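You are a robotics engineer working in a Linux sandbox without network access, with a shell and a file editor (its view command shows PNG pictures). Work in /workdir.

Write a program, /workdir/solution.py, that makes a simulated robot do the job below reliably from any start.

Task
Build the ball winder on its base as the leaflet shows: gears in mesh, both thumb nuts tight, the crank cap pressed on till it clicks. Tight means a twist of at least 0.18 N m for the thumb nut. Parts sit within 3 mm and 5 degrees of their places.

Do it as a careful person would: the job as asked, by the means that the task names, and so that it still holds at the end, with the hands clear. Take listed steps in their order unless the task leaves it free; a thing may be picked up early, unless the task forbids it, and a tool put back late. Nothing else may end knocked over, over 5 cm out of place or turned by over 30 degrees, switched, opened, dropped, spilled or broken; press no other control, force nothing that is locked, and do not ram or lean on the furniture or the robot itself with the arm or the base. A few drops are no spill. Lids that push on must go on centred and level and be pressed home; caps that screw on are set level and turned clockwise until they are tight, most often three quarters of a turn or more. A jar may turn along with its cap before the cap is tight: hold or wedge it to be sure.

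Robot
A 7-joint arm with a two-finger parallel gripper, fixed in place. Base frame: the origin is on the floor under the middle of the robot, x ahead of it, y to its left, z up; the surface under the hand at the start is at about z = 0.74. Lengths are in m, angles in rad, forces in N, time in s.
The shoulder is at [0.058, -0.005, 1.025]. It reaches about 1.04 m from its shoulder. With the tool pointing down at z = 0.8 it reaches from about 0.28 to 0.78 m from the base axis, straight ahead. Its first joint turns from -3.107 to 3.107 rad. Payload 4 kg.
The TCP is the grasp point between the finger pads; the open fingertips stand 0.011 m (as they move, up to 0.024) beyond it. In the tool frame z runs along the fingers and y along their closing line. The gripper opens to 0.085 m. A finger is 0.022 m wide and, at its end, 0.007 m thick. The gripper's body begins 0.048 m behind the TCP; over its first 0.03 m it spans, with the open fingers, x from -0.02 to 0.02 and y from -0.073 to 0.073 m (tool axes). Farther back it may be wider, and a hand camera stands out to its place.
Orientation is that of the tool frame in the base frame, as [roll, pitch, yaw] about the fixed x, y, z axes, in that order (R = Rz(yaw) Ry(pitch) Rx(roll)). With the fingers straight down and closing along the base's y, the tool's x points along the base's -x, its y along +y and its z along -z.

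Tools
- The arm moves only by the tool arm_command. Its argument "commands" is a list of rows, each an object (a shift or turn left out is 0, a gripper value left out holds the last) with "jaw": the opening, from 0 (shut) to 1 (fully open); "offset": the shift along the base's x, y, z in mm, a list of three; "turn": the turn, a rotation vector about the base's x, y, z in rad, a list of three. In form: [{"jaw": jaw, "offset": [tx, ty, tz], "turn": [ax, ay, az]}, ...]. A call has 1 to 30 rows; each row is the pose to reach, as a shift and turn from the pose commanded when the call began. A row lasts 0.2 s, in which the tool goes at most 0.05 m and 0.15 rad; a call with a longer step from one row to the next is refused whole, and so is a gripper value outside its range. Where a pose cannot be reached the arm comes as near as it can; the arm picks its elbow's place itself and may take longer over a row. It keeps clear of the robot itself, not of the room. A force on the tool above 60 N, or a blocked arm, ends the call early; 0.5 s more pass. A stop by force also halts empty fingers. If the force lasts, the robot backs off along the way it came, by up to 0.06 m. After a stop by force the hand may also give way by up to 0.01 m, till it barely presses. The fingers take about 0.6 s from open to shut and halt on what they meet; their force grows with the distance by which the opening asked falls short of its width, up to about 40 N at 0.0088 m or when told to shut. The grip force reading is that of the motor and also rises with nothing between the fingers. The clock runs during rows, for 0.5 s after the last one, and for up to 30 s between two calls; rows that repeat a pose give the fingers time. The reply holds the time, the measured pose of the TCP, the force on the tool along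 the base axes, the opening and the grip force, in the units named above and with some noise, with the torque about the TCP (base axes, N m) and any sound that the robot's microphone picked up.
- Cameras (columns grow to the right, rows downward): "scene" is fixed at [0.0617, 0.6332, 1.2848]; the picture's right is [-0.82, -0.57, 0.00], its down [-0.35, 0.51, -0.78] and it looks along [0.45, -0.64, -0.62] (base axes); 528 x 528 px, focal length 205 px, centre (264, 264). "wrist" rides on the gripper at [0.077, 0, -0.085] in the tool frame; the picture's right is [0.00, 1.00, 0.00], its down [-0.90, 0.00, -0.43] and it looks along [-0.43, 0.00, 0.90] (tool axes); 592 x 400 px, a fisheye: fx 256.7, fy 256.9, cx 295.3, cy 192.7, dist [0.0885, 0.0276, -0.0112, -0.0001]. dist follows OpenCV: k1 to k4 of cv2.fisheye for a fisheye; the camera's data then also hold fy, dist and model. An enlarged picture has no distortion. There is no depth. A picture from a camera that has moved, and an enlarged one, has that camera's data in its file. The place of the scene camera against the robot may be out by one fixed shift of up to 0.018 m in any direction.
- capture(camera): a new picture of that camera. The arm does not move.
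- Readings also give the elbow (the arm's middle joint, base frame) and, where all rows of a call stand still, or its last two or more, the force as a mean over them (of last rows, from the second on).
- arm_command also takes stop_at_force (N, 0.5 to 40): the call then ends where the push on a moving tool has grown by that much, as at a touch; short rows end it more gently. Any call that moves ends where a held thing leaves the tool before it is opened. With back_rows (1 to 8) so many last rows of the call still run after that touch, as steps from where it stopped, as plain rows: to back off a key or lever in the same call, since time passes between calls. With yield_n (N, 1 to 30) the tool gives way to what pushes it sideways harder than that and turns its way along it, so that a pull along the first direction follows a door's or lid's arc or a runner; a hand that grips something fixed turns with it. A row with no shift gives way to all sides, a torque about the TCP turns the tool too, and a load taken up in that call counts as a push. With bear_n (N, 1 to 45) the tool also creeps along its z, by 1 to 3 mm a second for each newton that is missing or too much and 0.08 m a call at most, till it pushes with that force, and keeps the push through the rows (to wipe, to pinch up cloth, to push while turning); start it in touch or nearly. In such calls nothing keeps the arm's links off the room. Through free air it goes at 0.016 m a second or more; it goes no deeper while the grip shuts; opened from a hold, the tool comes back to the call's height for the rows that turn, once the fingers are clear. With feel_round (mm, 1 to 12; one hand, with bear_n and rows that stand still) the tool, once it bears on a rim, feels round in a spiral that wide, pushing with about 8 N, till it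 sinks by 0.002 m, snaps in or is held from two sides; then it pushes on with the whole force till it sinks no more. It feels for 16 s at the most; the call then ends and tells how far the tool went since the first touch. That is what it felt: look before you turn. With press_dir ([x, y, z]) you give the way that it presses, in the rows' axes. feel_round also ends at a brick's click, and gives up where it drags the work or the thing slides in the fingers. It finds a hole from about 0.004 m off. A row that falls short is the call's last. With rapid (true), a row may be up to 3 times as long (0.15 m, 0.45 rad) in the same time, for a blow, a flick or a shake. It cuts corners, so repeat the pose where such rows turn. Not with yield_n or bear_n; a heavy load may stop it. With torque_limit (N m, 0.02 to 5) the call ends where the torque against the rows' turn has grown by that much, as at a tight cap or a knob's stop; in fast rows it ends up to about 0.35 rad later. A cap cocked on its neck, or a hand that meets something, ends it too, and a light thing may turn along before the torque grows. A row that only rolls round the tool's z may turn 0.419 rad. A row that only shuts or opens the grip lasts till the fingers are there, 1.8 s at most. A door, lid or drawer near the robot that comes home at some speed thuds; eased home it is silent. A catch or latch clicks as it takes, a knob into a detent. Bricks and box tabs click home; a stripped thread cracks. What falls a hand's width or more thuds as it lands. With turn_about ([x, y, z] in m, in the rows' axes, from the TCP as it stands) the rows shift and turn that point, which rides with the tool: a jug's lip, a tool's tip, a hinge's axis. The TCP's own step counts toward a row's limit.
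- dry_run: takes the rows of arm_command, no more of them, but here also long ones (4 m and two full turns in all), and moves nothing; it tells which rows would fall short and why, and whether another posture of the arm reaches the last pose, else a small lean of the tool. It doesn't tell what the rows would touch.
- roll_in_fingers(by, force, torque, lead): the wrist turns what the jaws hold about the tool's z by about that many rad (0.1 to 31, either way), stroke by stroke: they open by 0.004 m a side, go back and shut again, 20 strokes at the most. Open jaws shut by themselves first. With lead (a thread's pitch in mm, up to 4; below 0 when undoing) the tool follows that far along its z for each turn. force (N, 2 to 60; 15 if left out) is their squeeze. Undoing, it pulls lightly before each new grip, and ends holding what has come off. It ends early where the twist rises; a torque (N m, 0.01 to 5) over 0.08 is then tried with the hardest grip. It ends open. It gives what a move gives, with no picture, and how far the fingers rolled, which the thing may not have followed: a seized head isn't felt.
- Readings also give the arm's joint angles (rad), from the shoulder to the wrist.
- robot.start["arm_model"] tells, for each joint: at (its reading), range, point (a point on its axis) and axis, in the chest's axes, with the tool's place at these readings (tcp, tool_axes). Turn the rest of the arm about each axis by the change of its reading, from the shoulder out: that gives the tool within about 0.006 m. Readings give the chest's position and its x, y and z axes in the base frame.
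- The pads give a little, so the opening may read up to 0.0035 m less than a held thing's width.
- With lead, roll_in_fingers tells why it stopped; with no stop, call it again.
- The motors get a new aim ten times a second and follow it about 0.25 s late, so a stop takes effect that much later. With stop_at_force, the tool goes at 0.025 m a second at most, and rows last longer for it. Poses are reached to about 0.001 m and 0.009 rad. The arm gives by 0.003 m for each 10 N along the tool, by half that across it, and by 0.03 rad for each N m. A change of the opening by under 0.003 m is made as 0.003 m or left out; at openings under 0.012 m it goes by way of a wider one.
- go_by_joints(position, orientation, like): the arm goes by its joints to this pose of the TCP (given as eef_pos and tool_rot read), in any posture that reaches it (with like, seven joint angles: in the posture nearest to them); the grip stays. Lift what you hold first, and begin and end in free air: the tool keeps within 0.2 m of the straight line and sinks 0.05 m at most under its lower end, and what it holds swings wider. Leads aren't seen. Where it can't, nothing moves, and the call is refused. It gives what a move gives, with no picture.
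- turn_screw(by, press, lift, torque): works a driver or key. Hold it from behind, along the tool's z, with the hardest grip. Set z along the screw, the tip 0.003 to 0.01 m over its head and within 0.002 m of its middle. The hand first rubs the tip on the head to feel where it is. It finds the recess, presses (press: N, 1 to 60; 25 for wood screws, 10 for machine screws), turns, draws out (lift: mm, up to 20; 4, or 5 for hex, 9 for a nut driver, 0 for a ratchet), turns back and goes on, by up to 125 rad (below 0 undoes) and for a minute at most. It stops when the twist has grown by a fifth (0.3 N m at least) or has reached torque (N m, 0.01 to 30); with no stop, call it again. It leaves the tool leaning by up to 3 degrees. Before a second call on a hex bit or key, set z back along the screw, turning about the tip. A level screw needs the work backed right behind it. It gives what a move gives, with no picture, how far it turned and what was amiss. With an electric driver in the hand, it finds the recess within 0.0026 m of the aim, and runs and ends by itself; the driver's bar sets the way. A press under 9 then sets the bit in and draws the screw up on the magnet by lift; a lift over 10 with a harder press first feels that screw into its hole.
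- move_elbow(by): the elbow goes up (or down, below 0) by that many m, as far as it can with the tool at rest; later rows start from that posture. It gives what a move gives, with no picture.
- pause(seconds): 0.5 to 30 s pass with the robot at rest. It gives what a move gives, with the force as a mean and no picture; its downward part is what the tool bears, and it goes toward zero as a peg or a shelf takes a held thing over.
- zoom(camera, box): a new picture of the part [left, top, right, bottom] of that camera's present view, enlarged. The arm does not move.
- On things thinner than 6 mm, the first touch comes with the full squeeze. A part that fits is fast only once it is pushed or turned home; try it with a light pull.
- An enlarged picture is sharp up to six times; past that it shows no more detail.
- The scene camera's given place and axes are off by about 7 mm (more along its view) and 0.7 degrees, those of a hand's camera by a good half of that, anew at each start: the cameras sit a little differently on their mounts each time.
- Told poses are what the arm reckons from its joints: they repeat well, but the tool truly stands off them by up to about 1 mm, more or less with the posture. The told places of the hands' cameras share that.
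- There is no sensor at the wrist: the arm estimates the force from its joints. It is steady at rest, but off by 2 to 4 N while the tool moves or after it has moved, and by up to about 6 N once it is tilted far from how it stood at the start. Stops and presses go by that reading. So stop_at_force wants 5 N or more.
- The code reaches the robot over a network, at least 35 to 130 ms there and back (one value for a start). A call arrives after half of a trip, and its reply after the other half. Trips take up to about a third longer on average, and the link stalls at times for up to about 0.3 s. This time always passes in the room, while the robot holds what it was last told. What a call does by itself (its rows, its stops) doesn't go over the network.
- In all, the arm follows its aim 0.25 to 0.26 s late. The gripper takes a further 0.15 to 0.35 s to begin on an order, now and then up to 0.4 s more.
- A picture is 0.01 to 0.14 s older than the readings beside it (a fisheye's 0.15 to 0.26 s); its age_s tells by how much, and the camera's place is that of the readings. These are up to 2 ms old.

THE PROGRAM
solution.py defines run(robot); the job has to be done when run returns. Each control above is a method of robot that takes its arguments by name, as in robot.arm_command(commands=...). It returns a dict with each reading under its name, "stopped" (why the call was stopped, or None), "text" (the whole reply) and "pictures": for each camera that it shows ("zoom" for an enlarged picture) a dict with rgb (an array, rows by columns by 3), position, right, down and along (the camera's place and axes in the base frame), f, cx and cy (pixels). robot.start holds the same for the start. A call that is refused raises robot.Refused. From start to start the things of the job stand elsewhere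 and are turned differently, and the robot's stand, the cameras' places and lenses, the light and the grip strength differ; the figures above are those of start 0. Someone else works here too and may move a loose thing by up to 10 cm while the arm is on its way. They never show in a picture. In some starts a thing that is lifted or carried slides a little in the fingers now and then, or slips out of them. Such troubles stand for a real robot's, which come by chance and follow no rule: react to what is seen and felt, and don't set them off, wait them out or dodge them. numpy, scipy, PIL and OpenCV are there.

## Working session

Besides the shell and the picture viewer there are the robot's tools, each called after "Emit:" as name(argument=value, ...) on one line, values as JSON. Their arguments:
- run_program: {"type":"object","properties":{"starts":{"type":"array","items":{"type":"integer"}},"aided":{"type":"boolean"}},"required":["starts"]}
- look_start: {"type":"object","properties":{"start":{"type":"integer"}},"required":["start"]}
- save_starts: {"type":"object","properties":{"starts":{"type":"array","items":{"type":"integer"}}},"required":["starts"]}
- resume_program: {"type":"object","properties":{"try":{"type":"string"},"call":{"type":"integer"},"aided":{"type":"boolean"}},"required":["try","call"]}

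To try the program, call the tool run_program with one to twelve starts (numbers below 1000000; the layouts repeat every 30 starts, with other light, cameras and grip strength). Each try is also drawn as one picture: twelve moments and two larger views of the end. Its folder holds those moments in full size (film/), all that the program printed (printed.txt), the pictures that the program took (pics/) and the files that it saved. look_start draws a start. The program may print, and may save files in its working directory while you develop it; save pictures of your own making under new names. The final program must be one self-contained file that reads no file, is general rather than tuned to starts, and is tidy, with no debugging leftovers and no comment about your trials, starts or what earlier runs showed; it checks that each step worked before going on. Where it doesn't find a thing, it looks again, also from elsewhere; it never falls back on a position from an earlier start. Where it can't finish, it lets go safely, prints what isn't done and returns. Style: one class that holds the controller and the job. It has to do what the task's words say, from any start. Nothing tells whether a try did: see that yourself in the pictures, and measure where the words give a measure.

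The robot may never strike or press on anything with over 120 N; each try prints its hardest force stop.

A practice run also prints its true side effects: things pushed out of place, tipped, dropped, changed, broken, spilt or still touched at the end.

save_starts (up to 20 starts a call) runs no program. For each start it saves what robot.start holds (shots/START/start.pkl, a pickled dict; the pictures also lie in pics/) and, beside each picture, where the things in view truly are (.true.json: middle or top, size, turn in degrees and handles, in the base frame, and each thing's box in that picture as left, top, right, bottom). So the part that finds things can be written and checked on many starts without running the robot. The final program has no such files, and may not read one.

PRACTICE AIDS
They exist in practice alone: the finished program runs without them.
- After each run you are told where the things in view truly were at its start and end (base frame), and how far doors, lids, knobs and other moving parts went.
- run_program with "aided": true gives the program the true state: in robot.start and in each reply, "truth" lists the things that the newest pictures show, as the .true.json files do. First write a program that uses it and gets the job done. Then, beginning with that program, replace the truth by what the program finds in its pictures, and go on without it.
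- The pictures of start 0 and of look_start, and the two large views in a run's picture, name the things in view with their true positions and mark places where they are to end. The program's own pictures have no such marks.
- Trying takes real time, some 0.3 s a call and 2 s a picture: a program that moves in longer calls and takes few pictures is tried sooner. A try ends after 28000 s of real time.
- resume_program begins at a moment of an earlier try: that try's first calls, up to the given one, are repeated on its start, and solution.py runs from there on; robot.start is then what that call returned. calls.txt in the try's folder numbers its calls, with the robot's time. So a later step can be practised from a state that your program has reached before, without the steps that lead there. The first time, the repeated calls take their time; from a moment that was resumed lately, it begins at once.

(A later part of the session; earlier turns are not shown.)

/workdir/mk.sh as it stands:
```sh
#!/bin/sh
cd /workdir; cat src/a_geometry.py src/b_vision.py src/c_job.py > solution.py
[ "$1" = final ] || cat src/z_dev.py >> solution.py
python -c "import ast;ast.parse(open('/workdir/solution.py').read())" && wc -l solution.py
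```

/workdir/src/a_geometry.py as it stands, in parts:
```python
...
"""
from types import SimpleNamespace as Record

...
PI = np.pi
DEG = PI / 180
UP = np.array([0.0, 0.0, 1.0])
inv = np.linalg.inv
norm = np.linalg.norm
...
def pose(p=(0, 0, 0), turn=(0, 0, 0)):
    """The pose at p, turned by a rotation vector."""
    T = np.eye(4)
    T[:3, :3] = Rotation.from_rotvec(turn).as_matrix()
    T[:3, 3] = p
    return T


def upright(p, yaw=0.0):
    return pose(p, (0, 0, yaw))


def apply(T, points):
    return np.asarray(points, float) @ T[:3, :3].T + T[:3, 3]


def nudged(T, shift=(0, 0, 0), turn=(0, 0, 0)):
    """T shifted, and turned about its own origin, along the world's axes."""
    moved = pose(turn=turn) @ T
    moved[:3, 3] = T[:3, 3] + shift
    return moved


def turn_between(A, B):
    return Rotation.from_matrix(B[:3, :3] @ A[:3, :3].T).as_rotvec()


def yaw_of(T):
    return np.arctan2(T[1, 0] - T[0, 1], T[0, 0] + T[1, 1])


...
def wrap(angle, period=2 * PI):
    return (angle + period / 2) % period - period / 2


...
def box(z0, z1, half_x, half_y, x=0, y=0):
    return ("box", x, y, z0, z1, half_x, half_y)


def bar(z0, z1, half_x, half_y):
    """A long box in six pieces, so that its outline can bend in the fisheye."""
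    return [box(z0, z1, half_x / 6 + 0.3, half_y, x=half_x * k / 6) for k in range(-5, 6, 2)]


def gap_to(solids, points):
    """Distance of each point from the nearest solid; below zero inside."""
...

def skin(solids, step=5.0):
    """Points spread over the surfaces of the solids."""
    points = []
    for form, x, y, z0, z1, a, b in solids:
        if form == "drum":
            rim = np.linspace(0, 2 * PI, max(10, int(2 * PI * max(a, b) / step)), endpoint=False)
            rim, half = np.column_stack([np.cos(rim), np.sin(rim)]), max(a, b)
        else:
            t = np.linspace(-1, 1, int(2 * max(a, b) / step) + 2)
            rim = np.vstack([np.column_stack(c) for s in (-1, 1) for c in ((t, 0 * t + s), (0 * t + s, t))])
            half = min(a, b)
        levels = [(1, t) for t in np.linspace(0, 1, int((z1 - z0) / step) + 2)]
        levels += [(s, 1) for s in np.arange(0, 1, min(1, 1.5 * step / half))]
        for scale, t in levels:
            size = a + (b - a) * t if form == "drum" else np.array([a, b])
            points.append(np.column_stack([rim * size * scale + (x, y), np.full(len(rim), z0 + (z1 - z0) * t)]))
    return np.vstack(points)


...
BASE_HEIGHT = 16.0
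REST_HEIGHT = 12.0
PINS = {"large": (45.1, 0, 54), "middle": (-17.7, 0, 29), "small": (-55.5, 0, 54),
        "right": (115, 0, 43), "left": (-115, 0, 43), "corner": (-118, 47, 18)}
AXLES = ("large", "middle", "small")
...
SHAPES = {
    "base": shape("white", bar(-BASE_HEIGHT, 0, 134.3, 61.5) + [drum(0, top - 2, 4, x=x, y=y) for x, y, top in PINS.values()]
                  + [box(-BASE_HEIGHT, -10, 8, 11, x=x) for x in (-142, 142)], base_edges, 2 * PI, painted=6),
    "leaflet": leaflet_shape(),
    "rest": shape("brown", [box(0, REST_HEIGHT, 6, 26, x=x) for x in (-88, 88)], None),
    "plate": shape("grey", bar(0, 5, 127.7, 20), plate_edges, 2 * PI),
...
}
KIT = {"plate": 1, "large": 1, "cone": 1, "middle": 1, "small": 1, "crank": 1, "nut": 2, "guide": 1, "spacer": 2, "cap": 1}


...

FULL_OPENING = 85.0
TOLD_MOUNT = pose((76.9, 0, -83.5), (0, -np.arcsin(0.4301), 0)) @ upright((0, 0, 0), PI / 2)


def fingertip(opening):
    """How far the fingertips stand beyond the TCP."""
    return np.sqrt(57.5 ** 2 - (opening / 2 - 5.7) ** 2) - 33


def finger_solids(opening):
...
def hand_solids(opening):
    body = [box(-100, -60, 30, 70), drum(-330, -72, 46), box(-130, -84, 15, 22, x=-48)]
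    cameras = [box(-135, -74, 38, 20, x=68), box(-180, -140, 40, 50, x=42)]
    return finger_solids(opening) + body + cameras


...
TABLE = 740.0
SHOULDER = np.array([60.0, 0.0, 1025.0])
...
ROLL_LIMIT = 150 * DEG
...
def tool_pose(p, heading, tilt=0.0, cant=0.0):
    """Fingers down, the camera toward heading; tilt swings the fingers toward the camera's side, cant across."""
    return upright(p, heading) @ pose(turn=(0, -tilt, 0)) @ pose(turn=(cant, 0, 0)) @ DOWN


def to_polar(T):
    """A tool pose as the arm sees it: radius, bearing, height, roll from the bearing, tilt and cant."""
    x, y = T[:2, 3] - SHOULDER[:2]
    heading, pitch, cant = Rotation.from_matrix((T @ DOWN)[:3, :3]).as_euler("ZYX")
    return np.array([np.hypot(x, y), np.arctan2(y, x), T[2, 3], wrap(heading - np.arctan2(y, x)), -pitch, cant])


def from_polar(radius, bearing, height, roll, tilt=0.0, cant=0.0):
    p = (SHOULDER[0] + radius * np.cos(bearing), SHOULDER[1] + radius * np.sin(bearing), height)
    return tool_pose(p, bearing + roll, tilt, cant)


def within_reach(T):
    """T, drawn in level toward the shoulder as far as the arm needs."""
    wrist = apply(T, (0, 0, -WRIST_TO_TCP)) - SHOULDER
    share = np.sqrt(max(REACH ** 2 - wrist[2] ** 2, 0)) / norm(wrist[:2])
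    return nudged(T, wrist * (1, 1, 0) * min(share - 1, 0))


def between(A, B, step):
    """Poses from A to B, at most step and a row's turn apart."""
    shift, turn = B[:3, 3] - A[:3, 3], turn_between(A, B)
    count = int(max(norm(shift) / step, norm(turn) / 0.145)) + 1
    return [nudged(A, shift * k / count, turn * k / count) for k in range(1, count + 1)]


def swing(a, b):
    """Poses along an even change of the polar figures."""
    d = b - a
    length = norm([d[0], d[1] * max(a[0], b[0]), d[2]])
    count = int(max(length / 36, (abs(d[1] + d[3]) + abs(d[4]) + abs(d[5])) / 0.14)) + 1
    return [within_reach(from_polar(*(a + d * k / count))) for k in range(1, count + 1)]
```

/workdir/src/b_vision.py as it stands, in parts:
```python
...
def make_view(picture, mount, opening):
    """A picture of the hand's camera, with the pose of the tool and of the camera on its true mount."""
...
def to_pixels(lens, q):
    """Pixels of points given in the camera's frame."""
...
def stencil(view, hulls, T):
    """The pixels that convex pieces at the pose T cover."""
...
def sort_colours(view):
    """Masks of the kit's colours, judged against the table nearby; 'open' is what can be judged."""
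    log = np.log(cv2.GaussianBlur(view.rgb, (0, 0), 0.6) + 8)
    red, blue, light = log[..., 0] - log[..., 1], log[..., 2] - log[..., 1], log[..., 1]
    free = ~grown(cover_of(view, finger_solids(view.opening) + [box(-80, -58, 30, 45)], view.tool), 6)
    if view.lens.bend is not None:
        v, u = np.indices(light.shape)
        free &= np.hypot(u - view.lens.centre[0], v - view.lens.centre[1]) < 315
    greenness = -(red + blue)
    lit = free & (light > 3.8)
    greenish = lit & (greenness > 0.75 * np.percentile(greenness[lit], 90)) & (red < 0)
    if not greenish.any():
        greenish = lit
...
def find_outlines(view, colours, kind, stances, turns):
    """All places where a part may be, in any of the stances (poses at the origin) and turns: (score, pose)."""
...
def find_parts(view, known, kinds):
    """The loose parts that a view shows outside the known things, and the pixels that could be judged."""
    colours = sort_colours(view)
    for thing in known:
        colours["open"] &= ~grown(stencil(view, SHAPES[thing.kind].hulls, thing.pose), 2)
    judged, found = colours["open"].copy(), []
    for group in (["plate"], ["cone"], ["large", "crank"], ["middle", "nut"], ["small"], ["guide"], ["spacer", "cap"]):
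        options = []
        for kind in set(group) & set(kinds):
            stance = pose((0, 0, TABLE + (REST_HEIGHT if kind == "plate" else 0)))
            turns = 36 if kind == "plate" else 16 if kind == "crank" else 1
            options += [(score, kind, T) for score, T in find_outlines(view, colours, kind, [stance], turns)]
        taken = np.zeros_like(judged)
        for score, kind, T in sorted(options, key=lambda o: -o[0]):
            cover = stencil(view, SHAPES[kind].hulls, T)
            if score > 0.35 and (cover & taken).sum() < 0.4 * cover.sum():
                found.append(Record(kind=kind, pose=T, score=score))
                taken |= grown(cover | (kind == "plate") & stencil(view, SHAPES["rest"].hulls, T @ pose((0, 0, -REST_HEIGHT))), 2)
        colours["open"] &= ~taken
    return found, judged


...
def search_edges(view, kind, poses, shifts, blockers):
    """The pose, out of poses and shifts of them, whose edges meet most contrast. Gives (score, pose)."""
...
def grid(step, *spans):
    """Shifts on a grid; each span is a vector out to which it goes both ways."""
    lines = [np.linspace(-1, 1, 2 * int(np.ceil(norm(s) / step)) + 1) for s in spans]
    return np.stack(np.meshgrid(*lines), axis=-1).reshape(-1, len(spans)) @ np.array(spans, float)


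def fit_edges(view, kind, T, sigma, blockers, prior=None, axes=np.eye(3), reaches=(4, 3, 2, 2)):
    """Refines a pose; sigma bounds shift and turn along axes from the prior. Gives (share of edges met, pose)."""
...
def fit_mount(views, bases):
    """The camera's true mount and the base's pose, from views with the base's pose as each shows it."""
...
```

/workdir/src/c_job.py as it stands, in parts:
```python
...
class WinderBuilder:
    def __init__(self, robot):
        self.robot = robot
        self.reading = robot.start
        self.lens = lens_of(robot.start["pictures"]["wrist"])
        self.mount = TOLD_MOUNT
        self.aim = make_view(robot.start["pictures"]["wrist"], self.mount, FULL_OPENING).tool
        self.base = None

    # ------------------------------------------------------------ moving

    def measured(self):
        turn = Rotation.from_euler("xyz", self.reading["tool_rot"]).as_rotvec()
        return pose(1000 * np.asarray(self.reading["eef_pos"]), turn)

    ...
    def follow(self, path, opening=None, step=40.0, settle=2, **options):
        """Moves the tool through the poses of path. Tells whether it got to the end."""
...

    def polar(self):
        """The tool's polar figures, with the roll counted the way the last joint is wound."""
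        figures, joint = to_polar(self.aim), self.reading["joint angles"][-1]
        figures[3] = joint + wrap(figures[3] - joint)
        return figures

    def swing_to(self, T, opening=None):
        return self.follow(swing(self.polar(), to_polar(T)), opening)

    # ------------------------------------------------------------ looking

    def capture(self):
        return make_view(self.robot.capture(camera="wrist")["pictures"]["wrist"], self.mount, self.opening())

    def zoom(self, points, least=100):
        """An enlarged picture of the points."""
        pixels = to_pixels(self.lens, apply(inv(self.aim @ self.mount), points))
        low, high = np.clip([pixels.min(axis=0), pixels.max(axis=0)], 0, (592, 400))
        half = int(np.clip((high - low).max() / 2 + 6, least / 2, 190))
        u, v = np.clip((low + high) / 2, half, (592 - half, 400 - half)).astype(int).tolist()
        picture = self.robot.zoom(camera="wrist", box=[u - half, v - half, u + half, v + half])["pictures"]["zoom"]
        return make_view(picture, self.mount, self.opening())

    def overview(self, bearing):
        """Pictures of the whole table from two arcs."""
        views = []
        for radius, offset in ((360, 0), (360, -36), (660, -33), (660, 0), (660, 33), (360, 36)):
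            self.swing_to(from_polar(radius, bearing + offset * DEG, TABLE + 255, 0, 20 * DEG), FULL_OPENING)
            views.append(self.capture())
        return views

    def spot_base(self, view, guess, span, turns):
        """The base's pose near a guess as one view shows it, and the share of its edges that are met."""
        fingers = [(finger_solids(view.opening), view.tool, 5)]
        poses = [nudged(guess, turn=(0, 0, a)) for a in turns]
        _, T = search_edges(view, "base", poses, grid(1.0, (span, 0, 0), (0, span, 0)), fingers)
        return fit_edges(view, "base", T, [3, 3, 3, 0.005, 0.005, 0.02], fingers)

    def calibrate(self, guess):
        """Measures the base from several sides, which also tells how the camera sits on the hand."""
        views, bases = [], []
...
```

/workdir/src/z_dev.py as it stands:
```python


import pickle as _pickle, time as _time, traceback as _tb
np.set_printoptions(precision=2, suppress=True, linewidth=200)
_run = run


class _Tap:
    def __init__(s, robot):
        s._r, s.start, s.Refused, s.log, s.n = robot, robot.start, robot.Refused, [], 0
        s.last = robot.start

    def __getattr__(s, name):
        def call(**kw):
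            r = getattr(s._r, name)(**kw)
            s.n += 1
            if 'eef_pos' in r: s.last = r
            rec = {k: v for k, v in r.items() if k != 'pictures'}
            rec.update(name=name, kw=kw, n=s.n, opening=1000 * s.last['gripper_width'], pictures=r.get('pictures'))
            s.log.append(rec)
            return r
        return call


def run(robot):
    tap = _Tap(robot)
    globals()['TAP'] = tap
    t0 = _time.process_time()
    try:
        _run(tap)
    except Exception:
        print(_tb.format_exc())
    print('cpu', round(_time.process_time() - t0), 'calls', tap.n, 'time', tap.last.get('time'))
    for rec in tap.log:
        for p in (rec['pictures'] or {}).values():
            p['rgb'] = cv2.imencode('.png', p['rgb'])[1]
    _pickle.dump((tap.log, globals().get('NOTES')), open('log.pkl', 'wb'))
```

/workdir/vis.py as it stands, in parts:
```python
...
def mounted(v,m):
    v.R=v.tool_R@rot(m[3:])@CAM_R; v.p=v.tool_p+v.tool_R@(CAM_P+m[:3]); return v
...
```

View /tmp/m.png

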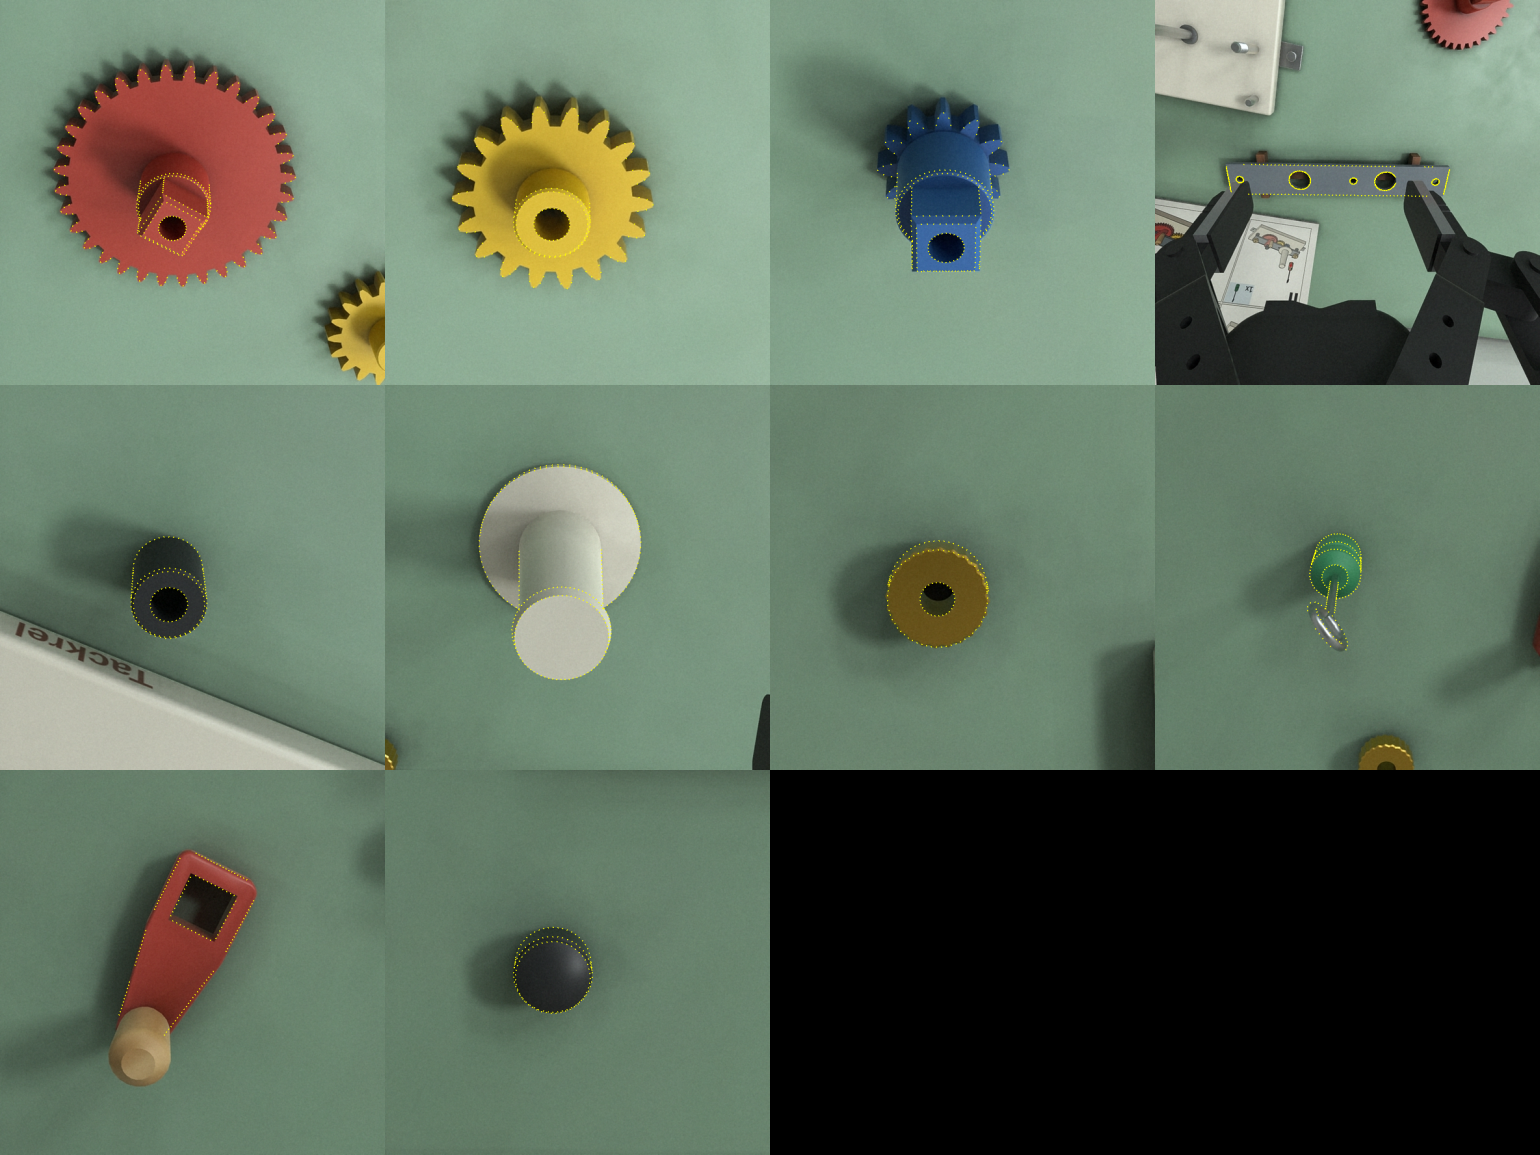

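```bash
cd /workdir && python - <<'EOF'
a=open('src/a_geometry.py').read()
a=a.replace('''[box(0, REST_HEIGHT, 6, 26, x=x) for x in (-88, 88)]''','''[box(0, REST_HEIGHT, 6, 26, x=x) for x in (-88, 88)] + bar(0, REST_HEIGHT, 88, 8)''')
a=a.replace('''KIT = {"plate": 1, "large": 1, "cone": 1, "middle": 1, "small": 1, "crank": 1, "nut": 2, "guide": 1, "spacer": 2, "cap": 1}
''','''
# The leaflet's steps: the part, its pin, and the height of its foot over the base.
STEPS = [("large", "large", 2), ("middle", "middle", 2), ("small", "small", 2), ("spacer", "right", 0), ("spacer", "left", 0),
         ("plate", None, 24), ("nut", "right", 29), ("nut", "left", 29), ("crank", "large", 29), ("cap", "large", 43),
         ("cone", "small", 29), ("guide", "corner", 0)]
TEETH = {"large": 32, "middle": 18, "small": 12}

# Where each part is gripped: its width there, and the height of the fingertips over its foot.
GRIPS = {"large": (24, 10.5), "middle": (18, 10.5), "small": (24, 10.5), "spacer": (18, 5), "plate": (40, -6),
         "nut": (25.6, 3), "crank": (27, 2.5), "cap": (20, 2), "cone": (30, 50), "guide": (20, 8)}
''')
a=a.replace('''def to_polar(T):''','''def grip_pose(kind, heading, tilt=0.0, cant=0.0):
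    """The tool's pose in a part's frame; a tilted pad meets the part with its lower corner."""
    width, height = GRIPS[kind]
    corner = np.clip(tilt / 0.5, -1, 1) * (0 if kind == "plate" else 8)
    T = tool_pose((0, 0, height + (11 - abs(corner)) * abs(np.sin(tilt))), heading, tilt, cant)
    return T @ pose((corner, 0, -fingertip(width)))


def to_polar(T):''')
a=a.replace('''def between(A, B, step):''','''def reachable(T, rise=40):
    """Whether the arm can take the pose and rise straight from it."""
    raised = nudged(T, rise * UP)
    return abs(to_polar(T)[3]) < ROLL_LIMIT and norm(within_reach(raised) - raised) < 0.01


def between(A, B, step):''')
open('src/a_geometry.py','w').write(a)

c=open('src/c_job.py').read()
i=c.index('    def polar(self)')
head=c[:i].replace("        self.base = None\n","""        self.base = None
        self.fixed, self.loose, self.mistakes = [], [], []
        self.mounted = {}
        self.load = None
""")
c=head+'''    def polar(self):
        """The tool's polar figures, with the roll counted the way the last joint is wound."""
        figures, joint = to_polar(self.aim), self.reading["joint angles"][-1]
        figures[3] = joint + wrap(figures[3] - joint)
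        return figures

    def go(self, path, opening=None, **options):
        """Follows a path through free air."""
        if not self.follow(path, opening, **options):
            raise RuntimeError(f"the arm stopped on its way: {self.reading['stopped']}")

    def set_jaws(self, opening):
        self.follow([self.aim], opening)

    def shift(self, by, turn=0.0, **options):
        return self.follow([nudged(self.aim, by, (0, 0, turn))], **options)

    def gaps(self, T, opening, things):
        """How far the hand at T, with its load, stays from each thing nearby and from the table."""
        solids = hand_solids(opening)
        gaps = [lowest_point(solids, T) - TABLE]
        for thing in things:
            points = apply(inv(T) @ thing.pose, SHAPES[thing.kind].skin)
            points = points[(abs(points[:, 0]) < 150) & (abs(points[:, 1]) < 100) & (points[:, 2] < 60)]
            if len(points):
                gaps.append(gap_to(solids, points).min())
        return np.array(gaps)

    def travel(self, target, opening=None):
        """Goes up, over everything on the table, and down to the target."""
        a, b = self.polar(), to_polar(target)
        below = 30 if self.load is None else max(30, self.load.hold[2, 3] + 12)
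        things, width = self.fixed + self.loose, max(self.opening(), opening or 0)
        for rise, inner in ((0, 900), (0, 560), (40, 900), (40, 520), (90, 520), (160, 440), (220, 400)):
            top = max(TABLE + CLEAR_HEIGHT + below + rise, min(a[2], b[2]))
            corners = [np.array([min(f[0], r), f[1], max(f[2], top), *f[3:]]) for f, r in ((a, 999), (a, inner), (b, inner), (b, 999))]
            over = [T for f, g in zip(corners, corners[1:]) if norm(g - f) > 1e-3 for T in swing(f, g)]
            if all(self.gaps(T, width, things).min() > 12 and self.load_gap(T, things) > 8 for T in over[:-1]):
                break
        up = swing(a, corners[0]) + [within_reach(from_polar(*corners[0]))] if corners[0][2] > a[2] + 1 else []
        down = over[-1:] + swing(corners[-1], b) if corners[-1][2] > b[2] + 1 else []
        self.go(up + over + down or [target], opening)

    def load_gap(self, T, things):
        if self.load is None:
            return np.inf
        frame = inv(T @ self.load.hold)
        return min(gap_to(SHAPES[self.load.kind].solids, apply(frame @ t.pose, SHAPES[t.kind].skin[::3])).min() for t in things)

    def rise(self, by, opening=None):
        self.go([within_reach(T) for T in between(self.aim, nudged(self.aim, by * UP), 20)], opening)

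    # ------------------------------------------------------------ looking

    def view_of(self, picture):
        view = make_view(picture, self.mount, self.opening())
        if norm(view.tool[:3, 3] - self.aim[:3, 3]) > 1.5 or norm(turn_between(view.tool, self.aim)) > 0.015:
            self.aim = view.tool
        return view

    def capture(self):
        return self.view_of(self.robot.capture(camera="wrist")["pictures"]["wrist"])

    def zoom(self, points, least=100):
        """An enlarged picture of the points."""
        pixels = to_pixels(self.lens, apply(inv(self.aim @ self.mount), points))
        low, high = np.clip([pixels.min(axis=0), pixels.max(axis=0)], 0, (592, 400))
        half = int(np.clip((high - low).max() / 2 + 10, least / 2, 190))
        u, v = np.clip((low + high) / 2, half, (592 - half, 400 - half)).astype(int).tolist()
        return self.view_of(self.robot.zoom(camera="wrist", box=[u - half, v - half, u + half, v + half])["pictures"]["zoom"])

    def zoom_on(self, kind, T):
        return self.zoom(apply(T, SHAPES[kind].skin))

    def blockers(self, view, T, things):
        """What may hide a part at T: the fingers and the things near it."""
        near = [t for t in things if SHAPES[t.kind].solids and norm(t.pose[:2, 3] - T[:2, 3]) < 160]
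        return [(finger_solids(view.opening) + PALM, view.tool, 0.8)] + [(SHAPES[t.kind].solids, t.pose, -0.3) for t in near]

    def look_down(self, radius, bearing, roll=0.0, height=255):
        self.go(swing(self.polar(), np.array([radius, bearing, TABLE + height, roll, 20 * DEG, 0])), FULL_OPENING)
        return self.capture()

    def calibrate(self, guess):
        """Measures the base from several sides, which also tells how the camera sits on the hand."""
        views, bases = [], []
        for x, height, roll in ((0, 220, 0), (90, 135, 45), (-90, 135, 135), (0, 220, 145), (90, 135, -135), (-90, 135, -45)):
            radius, bearing = to_polar(guess @ pose((x, 0, 0)))[:2]
            self.go(swing(self.polar(), np.array([radius, bearing, TABLE + height, roll * DEG, 0, 0])))
            view = self.zoom_on("base", guess)
            turns = np.arange(-2, 2.1) if bases else np.add.outer((0, 180), np.arange(-5, 5.1)).ravel()
            fingers = [(finger_solids(view.opening), view.tool, 5)]
            _, T = search_edges(view, "base", turned(guess, turns * DEG), grid(1.0, (24, 0, 0), (0, 24, 0)), fingers)
            share, T = fit_edges(view, "base", T, [3, 3, 3, 0.005, 0.005, 0.02], fingers)
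            if not bases:
                if share < 0.6:
                    return False
                guess = upright((*T[:2, 3], TABLE + BASE_HEIGHT), yaw_of(T))
            views.append(view)
            bases.append(T)
        share, self.mount, self.base = fit_mount(views, bases)
        say('mount', share, self.mount[:3, 3] - TOLD_MOUNT[:3, 3], 1000 * turn_between(TOLD_MOUNT, self.mount), self.base[:3, 3], yaw_of(self.base))
        self.rise(120)
        return share > 0.6

    def find_base(self):
        stance = [pose((0, 0, TABLE + BASE_HEIGHT))]
        for bearing in (0, -45, 45, -90, 90, -20, 20):
            view = self.look_down(360, bearing * DEG)
            for score, guess in find_outlines(view, sort_colours(view), "base", stance, 36)[:1]:
                if score > 0.7 and self.calibrate(guess):
                    self.fixed.append(Record(kind="base", pose=self.base))
                    return
        raise RuntimeError("the base was not found")

    def find_leaflet(self):
        """The leaflet stands behind the base; the hand has to keep clear of it."""
        guess = self.base @ pose((0, 190, -BASE_HEIGHT))
        for radius in (660, 600, 540):
            view = self.look_down(radius, to_polar(self.base)[1])
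            score, T = search_edges(view, "leaflet", turned(guess, np.arange(-10, 10.1) * DEG), grid(2.5, (90, 0, 0), (0, 70, 0)), [])
            if score > 0.4:
                self.fixed.append(Record(kind="leaflet", pose=T))
                self.note(view)
                return

    def survey(self, variant=0):
        """Looks over the whole table from two arcs; each variant from other places."""
        middle = to_polar(self.base)[1] + (0, 14, -14)[variant % 3] * DEG
        near, far = ((340, 660), (420, 700), (300, 600))[variant % 3]
        self.rise(max(TABLE + 200 - self.aim[2, 3], 0))
        for radius, offset in ((far, 0), (far, 33), (near, 36), (near, 0), (near, -36), (far, -33))[0 if self.mounted or variant else 1:]:
            self.note(self.look_down(radius, middle + offset * DEG))
        say('map', [(t.kind, t.pose[:2, 3].round().tolist(), round(t.score, 2)) for t in self.loose])

    def note(self, view):
        """Brings the list of loose parts up to date with what a view shows."""
        wanted = [kind for kind, pin, _ in STEPS if (kind, pin) not in self.mounted]
        found, bare = find_parts(view, self.fixed, wanted)
        for thing in found:
            thing.score *= 0.6 ** sum(kind == thing.kind and norm(p - thing.pose[:2, 3]) < 15 for kind, p in self.mistakes)
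        kept = []
        for old in self.loose:
            cover = stencil(view, SHAPES[old.kind].painted, old.pose)
            if cover.sum() < 12 or bare[cover].mean() < 0.75:
                old.score *= 0.99
                kept.append(old)
        self.loose = []
        for thing in sorted(kept + found, key=lambda t: -t.score - t.sure):
            room = sum(map(wanted.count, alike(thing.kind))) - sum(t.kind in alike(thing.kind) for t in self.loose)
            if room > 0 and not any(overlap(thing, other) for other in self.loose):
                self.loose.append(thing)

    def examine(self, thing):
        """Measures a loose part from close by, which also tells a spacer from the cap."""
        view = self.zoom_on(thing.kind, thing.pose)
        blockers = self.blockers(view, thing.pose, [t for t in self.fixed + self.loose if t is not thing])
        fits = []
        for kind in alike(thing.kind):
            period = SHAPES[kind].period
            turns = ([0] if period is None else np.arange(0, period, min(4 * DEG, period / 8)) if period < 4 else
                     np.add.outer((0, 180), np.arange(-4, 4.1)).ravel() * DEG if kind == "plate" else np.arange(-14, 15, 2) * DEG)
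            _, T = search_edges(view, kind, turned(thing.pose, turns), grid(0.5, (10, 0, 0), (0, 10, 0)), blockers)
            fits.append((*fit_edges(view, kind, T, [2, 2, 0, 0, 0, 0.1 * bool(period)], blockers), kind))
        share, T, kind = max(fits, key=lambda f: f[0])
        say('examine', kind, [round(f[0], 2) for f in fits], T[:3, 3], round(yaw_of(T) / DEG, 1), 'moved', (T - thing.pose)[:2, 3])
        if share < 0.35:
            self.mistakes.append((thing.kind, thing.pose[:2, 3]))
            self.loose.remove(thing)
            return False
        thing.kind, thing.pose, thing.sure = kind, T, True
        return True

    # ------------------------------------------------------------ planning grips

    def goals(self, kind, pin, height):
        """The poses in which a part may sit in its place, the leaflet's own first."""
        x, y = PINS[pin][:2] if pin else (0, 0)
        seat = self.base @ pose((x, y, height))
        if kind == "plate":
            return [seat]
        if kind == "guide":
            return turned(seat, (PI / 2, -PI / 2))
        if kind == "large":
            return turned(seat, np.arange(4) * PI / 2)
        if kind == "crank":
            square = wrap(yaw_of(self.mounted["large", "large"].pose) - yaw_of(seat), PI / 2)
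            return turned(seat, [square - PI / 2])
        if kind in TEETH:
            driver = AXLES[AXLES.index(kind) - 1]
            phase = yaw_of(self.mounted[driver, driver].pose) - yaw_of(seat) - PI
            pitch = 2 * PI / TEETH[kind]
            first = pitch / 2 - wrap(phase, 2 * PI / TEETH[driver]) * TEETH[driver] / TEETH[kind]
            return turned(seat, first + pitch * np.arange(TEETH[kind]))
        return turned(seat, np.arange(24) * PI / 12)

    def crowding(self, T, opening, things):
        """A cost that grows as the hand comes near things on its way down to T; infinite where it would touch."""
        if not reachable(T):
            return np.inf
        gaps = self.gaps(T, opening, things)
        if gaps.min() < 1.2 or self.gaps(within_reach(nudged(T, 45 * UP)), opening, things).min() < 2:
            return np.inf
        return (np.maximum(9 - gaps, 0) ** 2).sum() + 2 * to_polar(T)[3] ** 2

    def best_goal(self, kind, grip, goals, things):
        costs = [self.crowding(goal @ grip, GRIPS[kind][0] + 10, things) for goal in goals]
        return min(costs), goals[int(np.argmin(costs))]

    def grips(self, thing, tilts):
        """The ways to take a part as it lies, best first: (cost, pose of the tool in the part's frame, opening)."""
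        kind, others = thing.kind, [t for t in self.fixed + self.loose if t is not thing]
        headings = (0, PI) if kind in ("plate", "crank") else np.arange(24) * PI / 12
        options = []
        for heading, (tilt, cant) in product(headings, tilts):
            grip = grip_pose(kind, heading, tilt * DEG, cant * DEG)
            for spare in (12, 6):
                opening = GRIPS[kind][0] + spare
                cost = self.crowding(thing.pose @ grip, opening, others) + 0.5 * abs(tilt) + 4 * abs(cant) + 3 * (12 - spare)
                if cost < np.inf and gap_to(hand_solids(opening), apply(inv(grip), SHAPES[kind].skin)).min() > 0.8:
                    options.append((cost + 40 * (kind == "crank" and heading == 0), grip, opening))
        return sorted(options, key=lambda o: o[0])

    def plan_grip(self, thing, goals):
        """A grip with which a part can go straight to its place, or else one to fetch it nearer."""
        others = [t for t in self.fixed + self.loose if t is not thing]
        direct = []
        for cost, grip, opening in self.grips(thing, DIRECT_TILTS.get(thing.kind, [(0, 0)])):
            if direct and cost > min(d[0] for d in direct) or len(direct) > 2 and len(goals) > 2:
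                break
            direct.append((cost + self.best_goal(thing.kind, grip, goals, others)[0], grip, opening))
        for options, straight in ((direct, True), (None, False)):
            options = self.grips(thing, FETCH_TILTS) if options is None else options
            for cost, grip, opening in sorted(options, key=lambda o: o[0])[:1]:
                if cost < np.inf:
                    return Record(grip=grip, opening=opening, direct=straight)
        raise RuntimeError(f"there is no room to grip the {thing.kind}")

    # ------------------------------------------------------------ taking and putting

    def hover_over(self, thing, plan):
        T = thing.pose @ plan.grip
        return within_reach(nudged(T, (TABLE + CLEAR_HEIGHT + 30 - T[2, 3]) * UP))

    def approach(self, kind, goals):
        """Brings the hand over a loose part of this kind, with the part measured and a grip planned."""
        for attempt in range(10):
            options = [t for t in self.loose if t.kind == kind or t.kind in alike(kind) and not t.sure]
            if not options:
                self.survey(attempt)
                continue
            thing = min(options, key=lambda t: (t.kind != kind, to_polar(t.pose)[0]))
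            self.travel(self.hover_over(thing, self.plan_grip(thing, goals)), FULL_OPENING)
            self.note(self.capture())
            seen = [t for t in self.loose if t.kind in alike(kind) and norm((t.pose - thing.pose)[:2, 3]) < 25]
            if seen and self.examine(seen[0]) and seen[0].kind == kind:
                return seen[0], self.plan_grip(seen[0], goals)
        raise RuntimeError(f"no {kind} was found")

    def take(self, thing, plan):
        kind, target = thing.kind, thing.pose @ plan.grip
        say('take', kind, to_polar(target) / [1, DEG, 1, DEG, DEG, DEG], plan.opening, plan.direct)
        self.travel(self.hover_over(thing, plan), plan.opening)
        clear = max(TABLE + SHAPES[kind].height + 40 - target[2, 3], 30)
        self.go([within_reach(T) for T in between(nudged(target, (self.aim[2, 3] - target[2, 3]) * UP), nudged(target, clear * UP), 30)], settle=0)
        if not self.follow([target], stop_at_force=8):
            raise RuntimeError(f"the fingers met something at the {kind}")
        self.set_jaws(0)
        say('width', self.opening(), self.reading['grip_force'])
        if not -5 < self.opening() - GRIPS[kind][0] < 2:
            raise RuntimeError(f"the fingers did not close on the {kind}")
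        self.loose.remove(thing)
        view = self.zoom_on(kind, thing.pose)
        blockers = self.blockers(view, thing.pose, [])
        period = SHAPES[kind].period
        turns = np.arange(-6, 6.1, 1.5) * DEG if period else [0]
        _, T = search_edges(view, kind, turned(thing.pose, turns), grid(0.25, (2.5, 0, 0), (0, 2.5, 0)), blockers)
        share, T = fit_edges(view, kind, T, [1, 1, 0, 0, 0, 0.05 * bool(period)], blockers)
        self.load = Record(kind=kind, hold=inv(view.tool) @ T, share=share, width=self.opening())
        say('held', round(share, 2), self.load.hold[:3, 3], 'planned', inv(plan.grip)[:3, 3], 'turn', turn_between(inv(plan.grip), self.load.hold) / DEG)
        if kind == "plate":
            self.fixed.append(Record(kind="rest", pose=thing.pose @ pose((0, 0, -REST_HEIGHT))))

    def check_load(self):
        """Looks at the part in the hand and corrects how it is held."""
        load = self.load
        if self.opening() < load.width - 4:
            raise RuntimeError(f"the {load.kind} has left the fingers")
        view = self.zoom_on(load.kind, self.aim @ load.hold)
        prior, axes = view.tool @ load.hold, view.tool[:3, :3]
        blockers = self.blockers(view, prior, [])
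        spin = 0.02 * bool(SHAPES[load.kind].period)
        share, T = fit_edges(view, load.kind, prior, [0.5, 0.5, 0, 0, 0, spin], blockers)
        pads = apply(view.tool, (0, 0, fingertip(load.width) - 8))
        poses = [pose(pads) @ pose(turn=axes[:, 1] * a) @ pose(-pads) @ prior for a in np.arange(-16, 17, 2) * DEG]
        _, slid = search_edges(view, load.kind, poses, grid(0.4, 6 * axes[:, 0], 10 * axes[:, 2]), blockers)
        slid_share, slid = fit_edges(view, load.kind, slid, [2, 0.5, 3, 0.01, 0.05, spin], blockers, axes=axes)
        say('load', round(load.share, 2), round(share, 2), axes.T @ (T - prior)[:3, 3], round(turn_between(prior, T)[2] / DEG, 1), '| free', round(slid_share, 2), axes.T @ (slid - prior)[:3, 3], axes.T @ turn_between(prior, slid) / DEG)
        if share < load.share - 0.15 and slid_share > share + 0.1:
            T, load.share = slid, slid_share
        load.hold = inv(view.tool) @ T
        return view

    def foot_height(self):
        return (self.measured() @ self.load.hold)[2, 3]

    def bring_over(self, goal, clearance):
        """Holds the load square over a goal, clearance above it."""
        above = nudged(goal, clearance * UP)
        self.travel(above @ inv(self.load.hold))
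        for _ in range(3):
            view = self.check_load()
            wanted = above @ inv(self.load.hold)
            shift, turn = (wanted - view.tool)[:3, 3], turn_between(view.tool, wanted)
            say('align', shift, turn * 1000)
            if norm(shift[:2]) < 0.35 and norm(turn) < 0.006:
                break
            self.go([nudged(self.aim, shift, turn)])
            if norm(shift[:2]) < 1 and norm(turn) < 0.012:
                break

    def lower(self, level, force=8):
        """Lowers the load until its foot is at level or it meets something. Tells how much is left."""
        start = self.aim
        self.shift((level - 1.2 - self.foot_height()) * UP, stop_at_force=force, step=8, settle=0)
        self.aim = nudged(start, (self.aim - start)[2, 3] * UP)
        left = self.foot_height() - level
        say('lower', round(left, 1), self.reading['wrist_force'], (self.reading['stopped'] or '')[:30])
        if self.opening() < self.load.width - 4:
            raise RuntimeError(f"the {self.load.kind} has left the fingers")
        return left

    def let_go(self, rise):
        self.set_jaws(self.load.width + 12)
        self.load = None
        self.rise(rise)

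    def free_spot(self, kind, grip, goals):
        """A pose on the bare table, in easy reach, from which a part can go straight to its place."""
        things, spots = self.fixed + self.loose, []
        points = np.vstack([apply(t.pose, SHAPES[t.kind].skin[::4])[:, :2] for t in things])
        for x, y in product(np.arange(-300, 301, 25), np.arange(-175, 101, 25)):
            p = apply(self.base, (x, y, -BASE_HEIGHT))
            room = norm(points - p[:2], axis=1).min()
            if 380 < norm(p[:2] - SHOULDER[:2]) < 640:
                spots.append((min(room, 95) - 0.02 * norm(p - self.aim[:3, 3]), p))
        for _, p in sorted(spots, key=lambda s: -s[0])[:12]:
            options = turned(pose(p), np.arange(24) * PI / 12)
            options = [T for T in options if kind != "crank" or abs(to_polar(T @ grip_pose(kind, PI))[3]) < 2]
            cost, spot = self.best_goal(kind, grip, options, things)
            if cost < np.inf:
                return spot
        raise RuntimeError(f"there is no room to put the {kind} down")

    def put_down(self, goals):
        kind = self.load.kind
        spot = self.free_spot(kind, inv(self.load.hold), goals)
        self.bring_over(spot, 20)
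        self.lower(spot[2, 3], 6)
        self.let_go(SHAPES[kind].height + 10)
        self.loose.append(Record(kind=kind, pose=spot, score=1.0, sure=True))

    def seat(self, goal, entry):
        """Lowers the load onto its pin; entry is how far above the goal it meets the pin."""
        kind = self.load.kind
        self.bring_over(goal, entry + 5)
        for attempt in range(12):
            left = self.lower(goal[2, 3], 8 if attempt == 0 else 12)
            if left < 1.5:
                return
            self.shift(3 * UP)
            if kind == "cone" and left < 17:
                self.shift((0, 0, 0), 18 * DEG)
            elif kind in TEETH and left < 10:
                self.shift((0, 0, 0), (-1) ** attempt * (attempt + 1) * 0.2 * 2 * PI / TEETH[kind])
            else:
                angle = 2.4 * attempt
                self.bring_over(nudged(goal, 0.6 * np.sqrt(attempt) * np.array([np.cos(angle), np.sin(angle), 0])), left + 4)
        raise RuntimeError(f"the {kind} does not go home")

    def confirm(self, kind, pin, goal):
        """Looks whether a part that was let go sits in its place."""
        view = self.zoom_on(kind, goal)
        blockers = self.blockers(view, goal, self.fixed)
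        period = SHAPES[kind].period
        turns = np.arange(-12, 12.1, 2) * DEG if period else [0]
        _, T = search_edges(view, kind, turned(goal, turns), grid(0.4, (0, 0, 10)), blockers)
        share, T = fit_edges(view, kind, T, [0.3, 0.3, 1, 0.003, 0.003, 0.05 * bool(period)], blockers)
        say('confirm', kind, round(share, 2), (T - goal)[:3, 3], round(turn_between(goal, T)[2] / DEG, 1))
        thing = Record(kind=kind, pose=upright(goal[:3, 3], yaw_of(T)))
        self.fixed.append(thing)
        self.mounted[kind, pin] = thing

    def fit_part(self, kind, pin, height):
        goals = self.goals(kind, pin, height)
        for _ in range(3):
            thing, plan = self.approach(kind, goals)
            self.take(thing, plan)
            if plan.direct:
                break
            self.put_down(goals)
        _, goal = self.best_goal(kind, inv(self.load.hold), goals, self.fixed + self.loose)
        say('goal', to_polar(goal @ inv(self.load.hold)) / [1, DEG, 1, DEG, DEG, DEG])
        entry = PINS[pin or "large"][2] - height
        if kind == "nut":
            self.bring_over(goal, entry + 5)
            self.lower(goal[2, 3])
            raise SystemExit
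        self.seat(goal, entry)
        goal = upright(goal[:3, 3], yaw_of(self.aim @ self.load.hold))
        self.let_go(max(SHAPES[kind].height - GRIPS[kind][1], entry) + 15)
        self.confirm(kind, pin, goal)

    def build(self):
        self.find_base()
        self.find_leaflet()
        self.survey()
        for step in STEPS:
            say('==', *step)
            self.fit_part(*step)


def run(robot):
    WinderBuilder(robot).build()
'''
open('src/c_job.py','w').write(c)

a=open('src/a_geometry.py').read()
a=a.replace("from types import","from itertools import product\nfrom types import")
a=a.replace('''def turn_between(A, B):''','''def turned(T, angles):
    """T turned about the vertical through its origin, by each of the angles."""
    return [nudged(T, turn=(0, 0, angle)) for angle in angles]


def turn_between(A, B):''')
a=a.replace('''def skin(solids, step=5.0):''','''def lowest_point(solids, T):
    """The height of the lowest point of the solids at the pose T."""
    up = T[2, :3]
    return T[2, 3] + min(up[0] * x + up[1] * y + min(up[2] * z0, up[2] * z1)
                         - (max(a, b) * np.hypot(*up[:2]) if form == "drum" else abs(up[0]) * a + abs(up[1]) * b)
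                         for form, x, y, z0, z1, a, b in solids)


def skin(solids, step=5.0):''')
a=a.replace('''"cone": (30, 50), "guide": (20, 8)}
''','''"cone": (30, 50), "guide": (20, 8)}

# Tilts and cants of the hand, in degrees, with which a part may be mounted (straight down if not listed) or fetched.
DIRECT_TILTS = {"plate": list(product((0, 8, 16, 24, 32), (0, -3, 3, -6, 6))), "guide": [(28, 0), (36, 0)]}
FETCH_TILTS = [(tilt, 0) for tilt in (0, 10, 20, 30, 40, 48)]
CLEAR_HEIGHT = 118.0


def alike(kind):
    """The kinds that can't be told apart from afar."""
    return ("spacer", "cap") if kind in ("spacer", "cap") else (kind,)


def overlap(a, b):
    """Whether two things would take up the same room."""
    points = apply(inv(b.pose) @ a.pose, SHAPES[a.kind].skin[::3])
    near = a.kind in alike(b.kind) and norm((a.pose - b.pose)[:2, 3]) < 17
    return near or gap_to(SHAPES[b.kind].solids, points).min() < -2
''')
a=a.replace('''FULL_OPENING = 85.0
''','''FULL_OPENING = 85.0
PALM = [box(-80, -58, 30, 45)]
''')
open('src/a_geometry.py','w').write(a)
b=open('src/b_vision.py').read()
b=b.replace("finger_solids(view.opening) + [box(-80, -58, 30, 45)]","finger_solids(view.opening) + PALM")
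b=b.replace('''and the pixels that could be judged."""''','''and the pixels that show bare table."""''').replace('''    judged, found = colours["open"].copy(), []''','''    bare, found = colours["open"] & colours["table"], []''').replace("np.zeros_like(judged)","np.zeros_like(bare)").replace("return found, judged","return found, bare").replace("score=score))","score=score, sure=False))")
open('src/b_vision.py','w').write(b)
z=open('src/z_dev.py').read()
z=z.replace("_run = run\n","""_run = run
NOTES = {}


def say(*a):
    print(f'[{TAP.n}]', *[round(x, 3) if isinstance(x, float) else x for x in a], file=_OUT, flush=True)
    import sys
    me = sys._getframe(1).f_locals.get('self')
    if me is not None:
        NOTES.update(mount=me.mount, base=me.base)
        NOTES[TAP.n] = _pickle.dumps({k: v for k, v in vars(me).items() if k not in ('robot', 'reading')})


_OUT = open('say.txt', 'w')
""").replace("    except Exception:","    except SystemExit:\n        pass\n    except Exception:")
open('src/z_dev.py','w').write(z)
EOF
./mk.sh
```

```text
1227 solution.py
```

Emit:
run_program(starts=[0], aided=true)

```text
start 0: the program ran to its end; ended at 278 s after 160 calls; force stops 0; side effects: none; picture: runs/011_start0/film.png
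truly, at the start (base frame, m): large gear middle [0.504, 0.449, 0.76], turned -165.0 degrees; middle gear middle [0.489, 0.553, 0.75], turned 160.0 degrees; small gear middle [0.359, 0.232, 0.76], turned 38.0 degrees; bridge plate middle [0.708, 0.37, 0.754], turned -79.0 degrees; spacer middle [0.619, 0.005, 0.752], turned 91.0 degrees; spacer middle [0.495, 0.194, 0.752], turned 163.0 degrees; crank middle [0.645, -0.093, 0.764], turned -35.0 degrees; winding cone middle [0.388, 0.038, 0.784], turned 52.0 degrees; yarn guide middle [0.598, -0.187, 0.791], turned -72.0 degrees; thumb nut middle [0.697, -0.198, 0.747], turned 111.0 degrees; thumb nut middle [0.503, -0.04, 0.747], turned 179.0 degrees; crank cap middle [0.708, 0.01, 0.748], turned 44.0 degrees; leaflet middle [0.884, 0.15, 0.873], turned -90.0 degrees
truly, at the end (base frame, m): large gear middle [0.585, 0.105, 0.778], turned -170.0 degrees; middle gear middle [0.585, 0.168, 0.768], turned -158.0 degrees; small gear middle [0.585, 0.206, 0.778], turned 88.0 degrees; bridge plate middle [0.708, 0.37, 0.754], turned -79.0 degrees; crank middle [0.645, -0.093, 0.764], turned -35.0 degrees; winding cone middle [0.388, 0.038, 0.784], turned 52.0 degrees; yarn guide middle [0.598, -0.187, 0.791], turned -72.0 degrees; thumb nut middle [0.697, -0.198, 0.747], turned 111.0 degrees; crank cap middle [0.708, 0.01, 0.748], turned 44.0 degrees; plate rest middle [0.708, 0.37, 0.746], turned -79.0 degrees; leaflet middle [0.884, 0.15, 0.873], turned -90.0 degrees
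Traceback (most recent call last):
  File "solution.py", line 1218, in run
    _run(tap)
    ~~~~^^^^^
  File "solution.py", line 1175, in run
    WinderBuilder(robot).build()
    ~~~~~~~~~~~~~~~~~~~~~~~~~~^^
  File "solution.py", line 1171, in build
    self.fit_part(*step)
    ~~~~~~~~~~~~~^^^^^^^
  File "solution.py", line 1148, in fit_part
    thing, plan = self.approach(kind, goals)
                  ~~~~~~~~~~~~~^^^^^^^^^^^^^
  File "solution.py", line 1001, in approach
    self.survey(attempt)
    ~~~~~~~~~~~^^^^^^^^^
  File "solution.py", line 884, in survey
    self.note(self.look_down(radius, middle + offset * DEG))
              ~~~~~~~~~~~~~~^^^^^^^^^^^^^^^^^^^^^^^^^^^^^^^
  File "solution.py", line 832, in look_down
    self.go(swing(self.polar(), np.array([radius, bearing, TABLE + height, roll, 20 * DEG, 0])), FULL_OPENING)
    ~~~~~~~^^^^^^^^^^^^^^^^^^^^^^^^^^^^^^^^^^^^^^^^^^^^^^^^^^^^^^^^^^^^^^^^^^^^^^^^^^^^^^^^^^^^^^^^^^^^^^^^^^^
  File "solution.py", line 761, in go
    raise RuntimeError(f"the arm stopped on its way: {self.reading['stopped']}")
RuntimeError: the arm stopped on its way: None

cpu 44 calls 160 time 278.3
```

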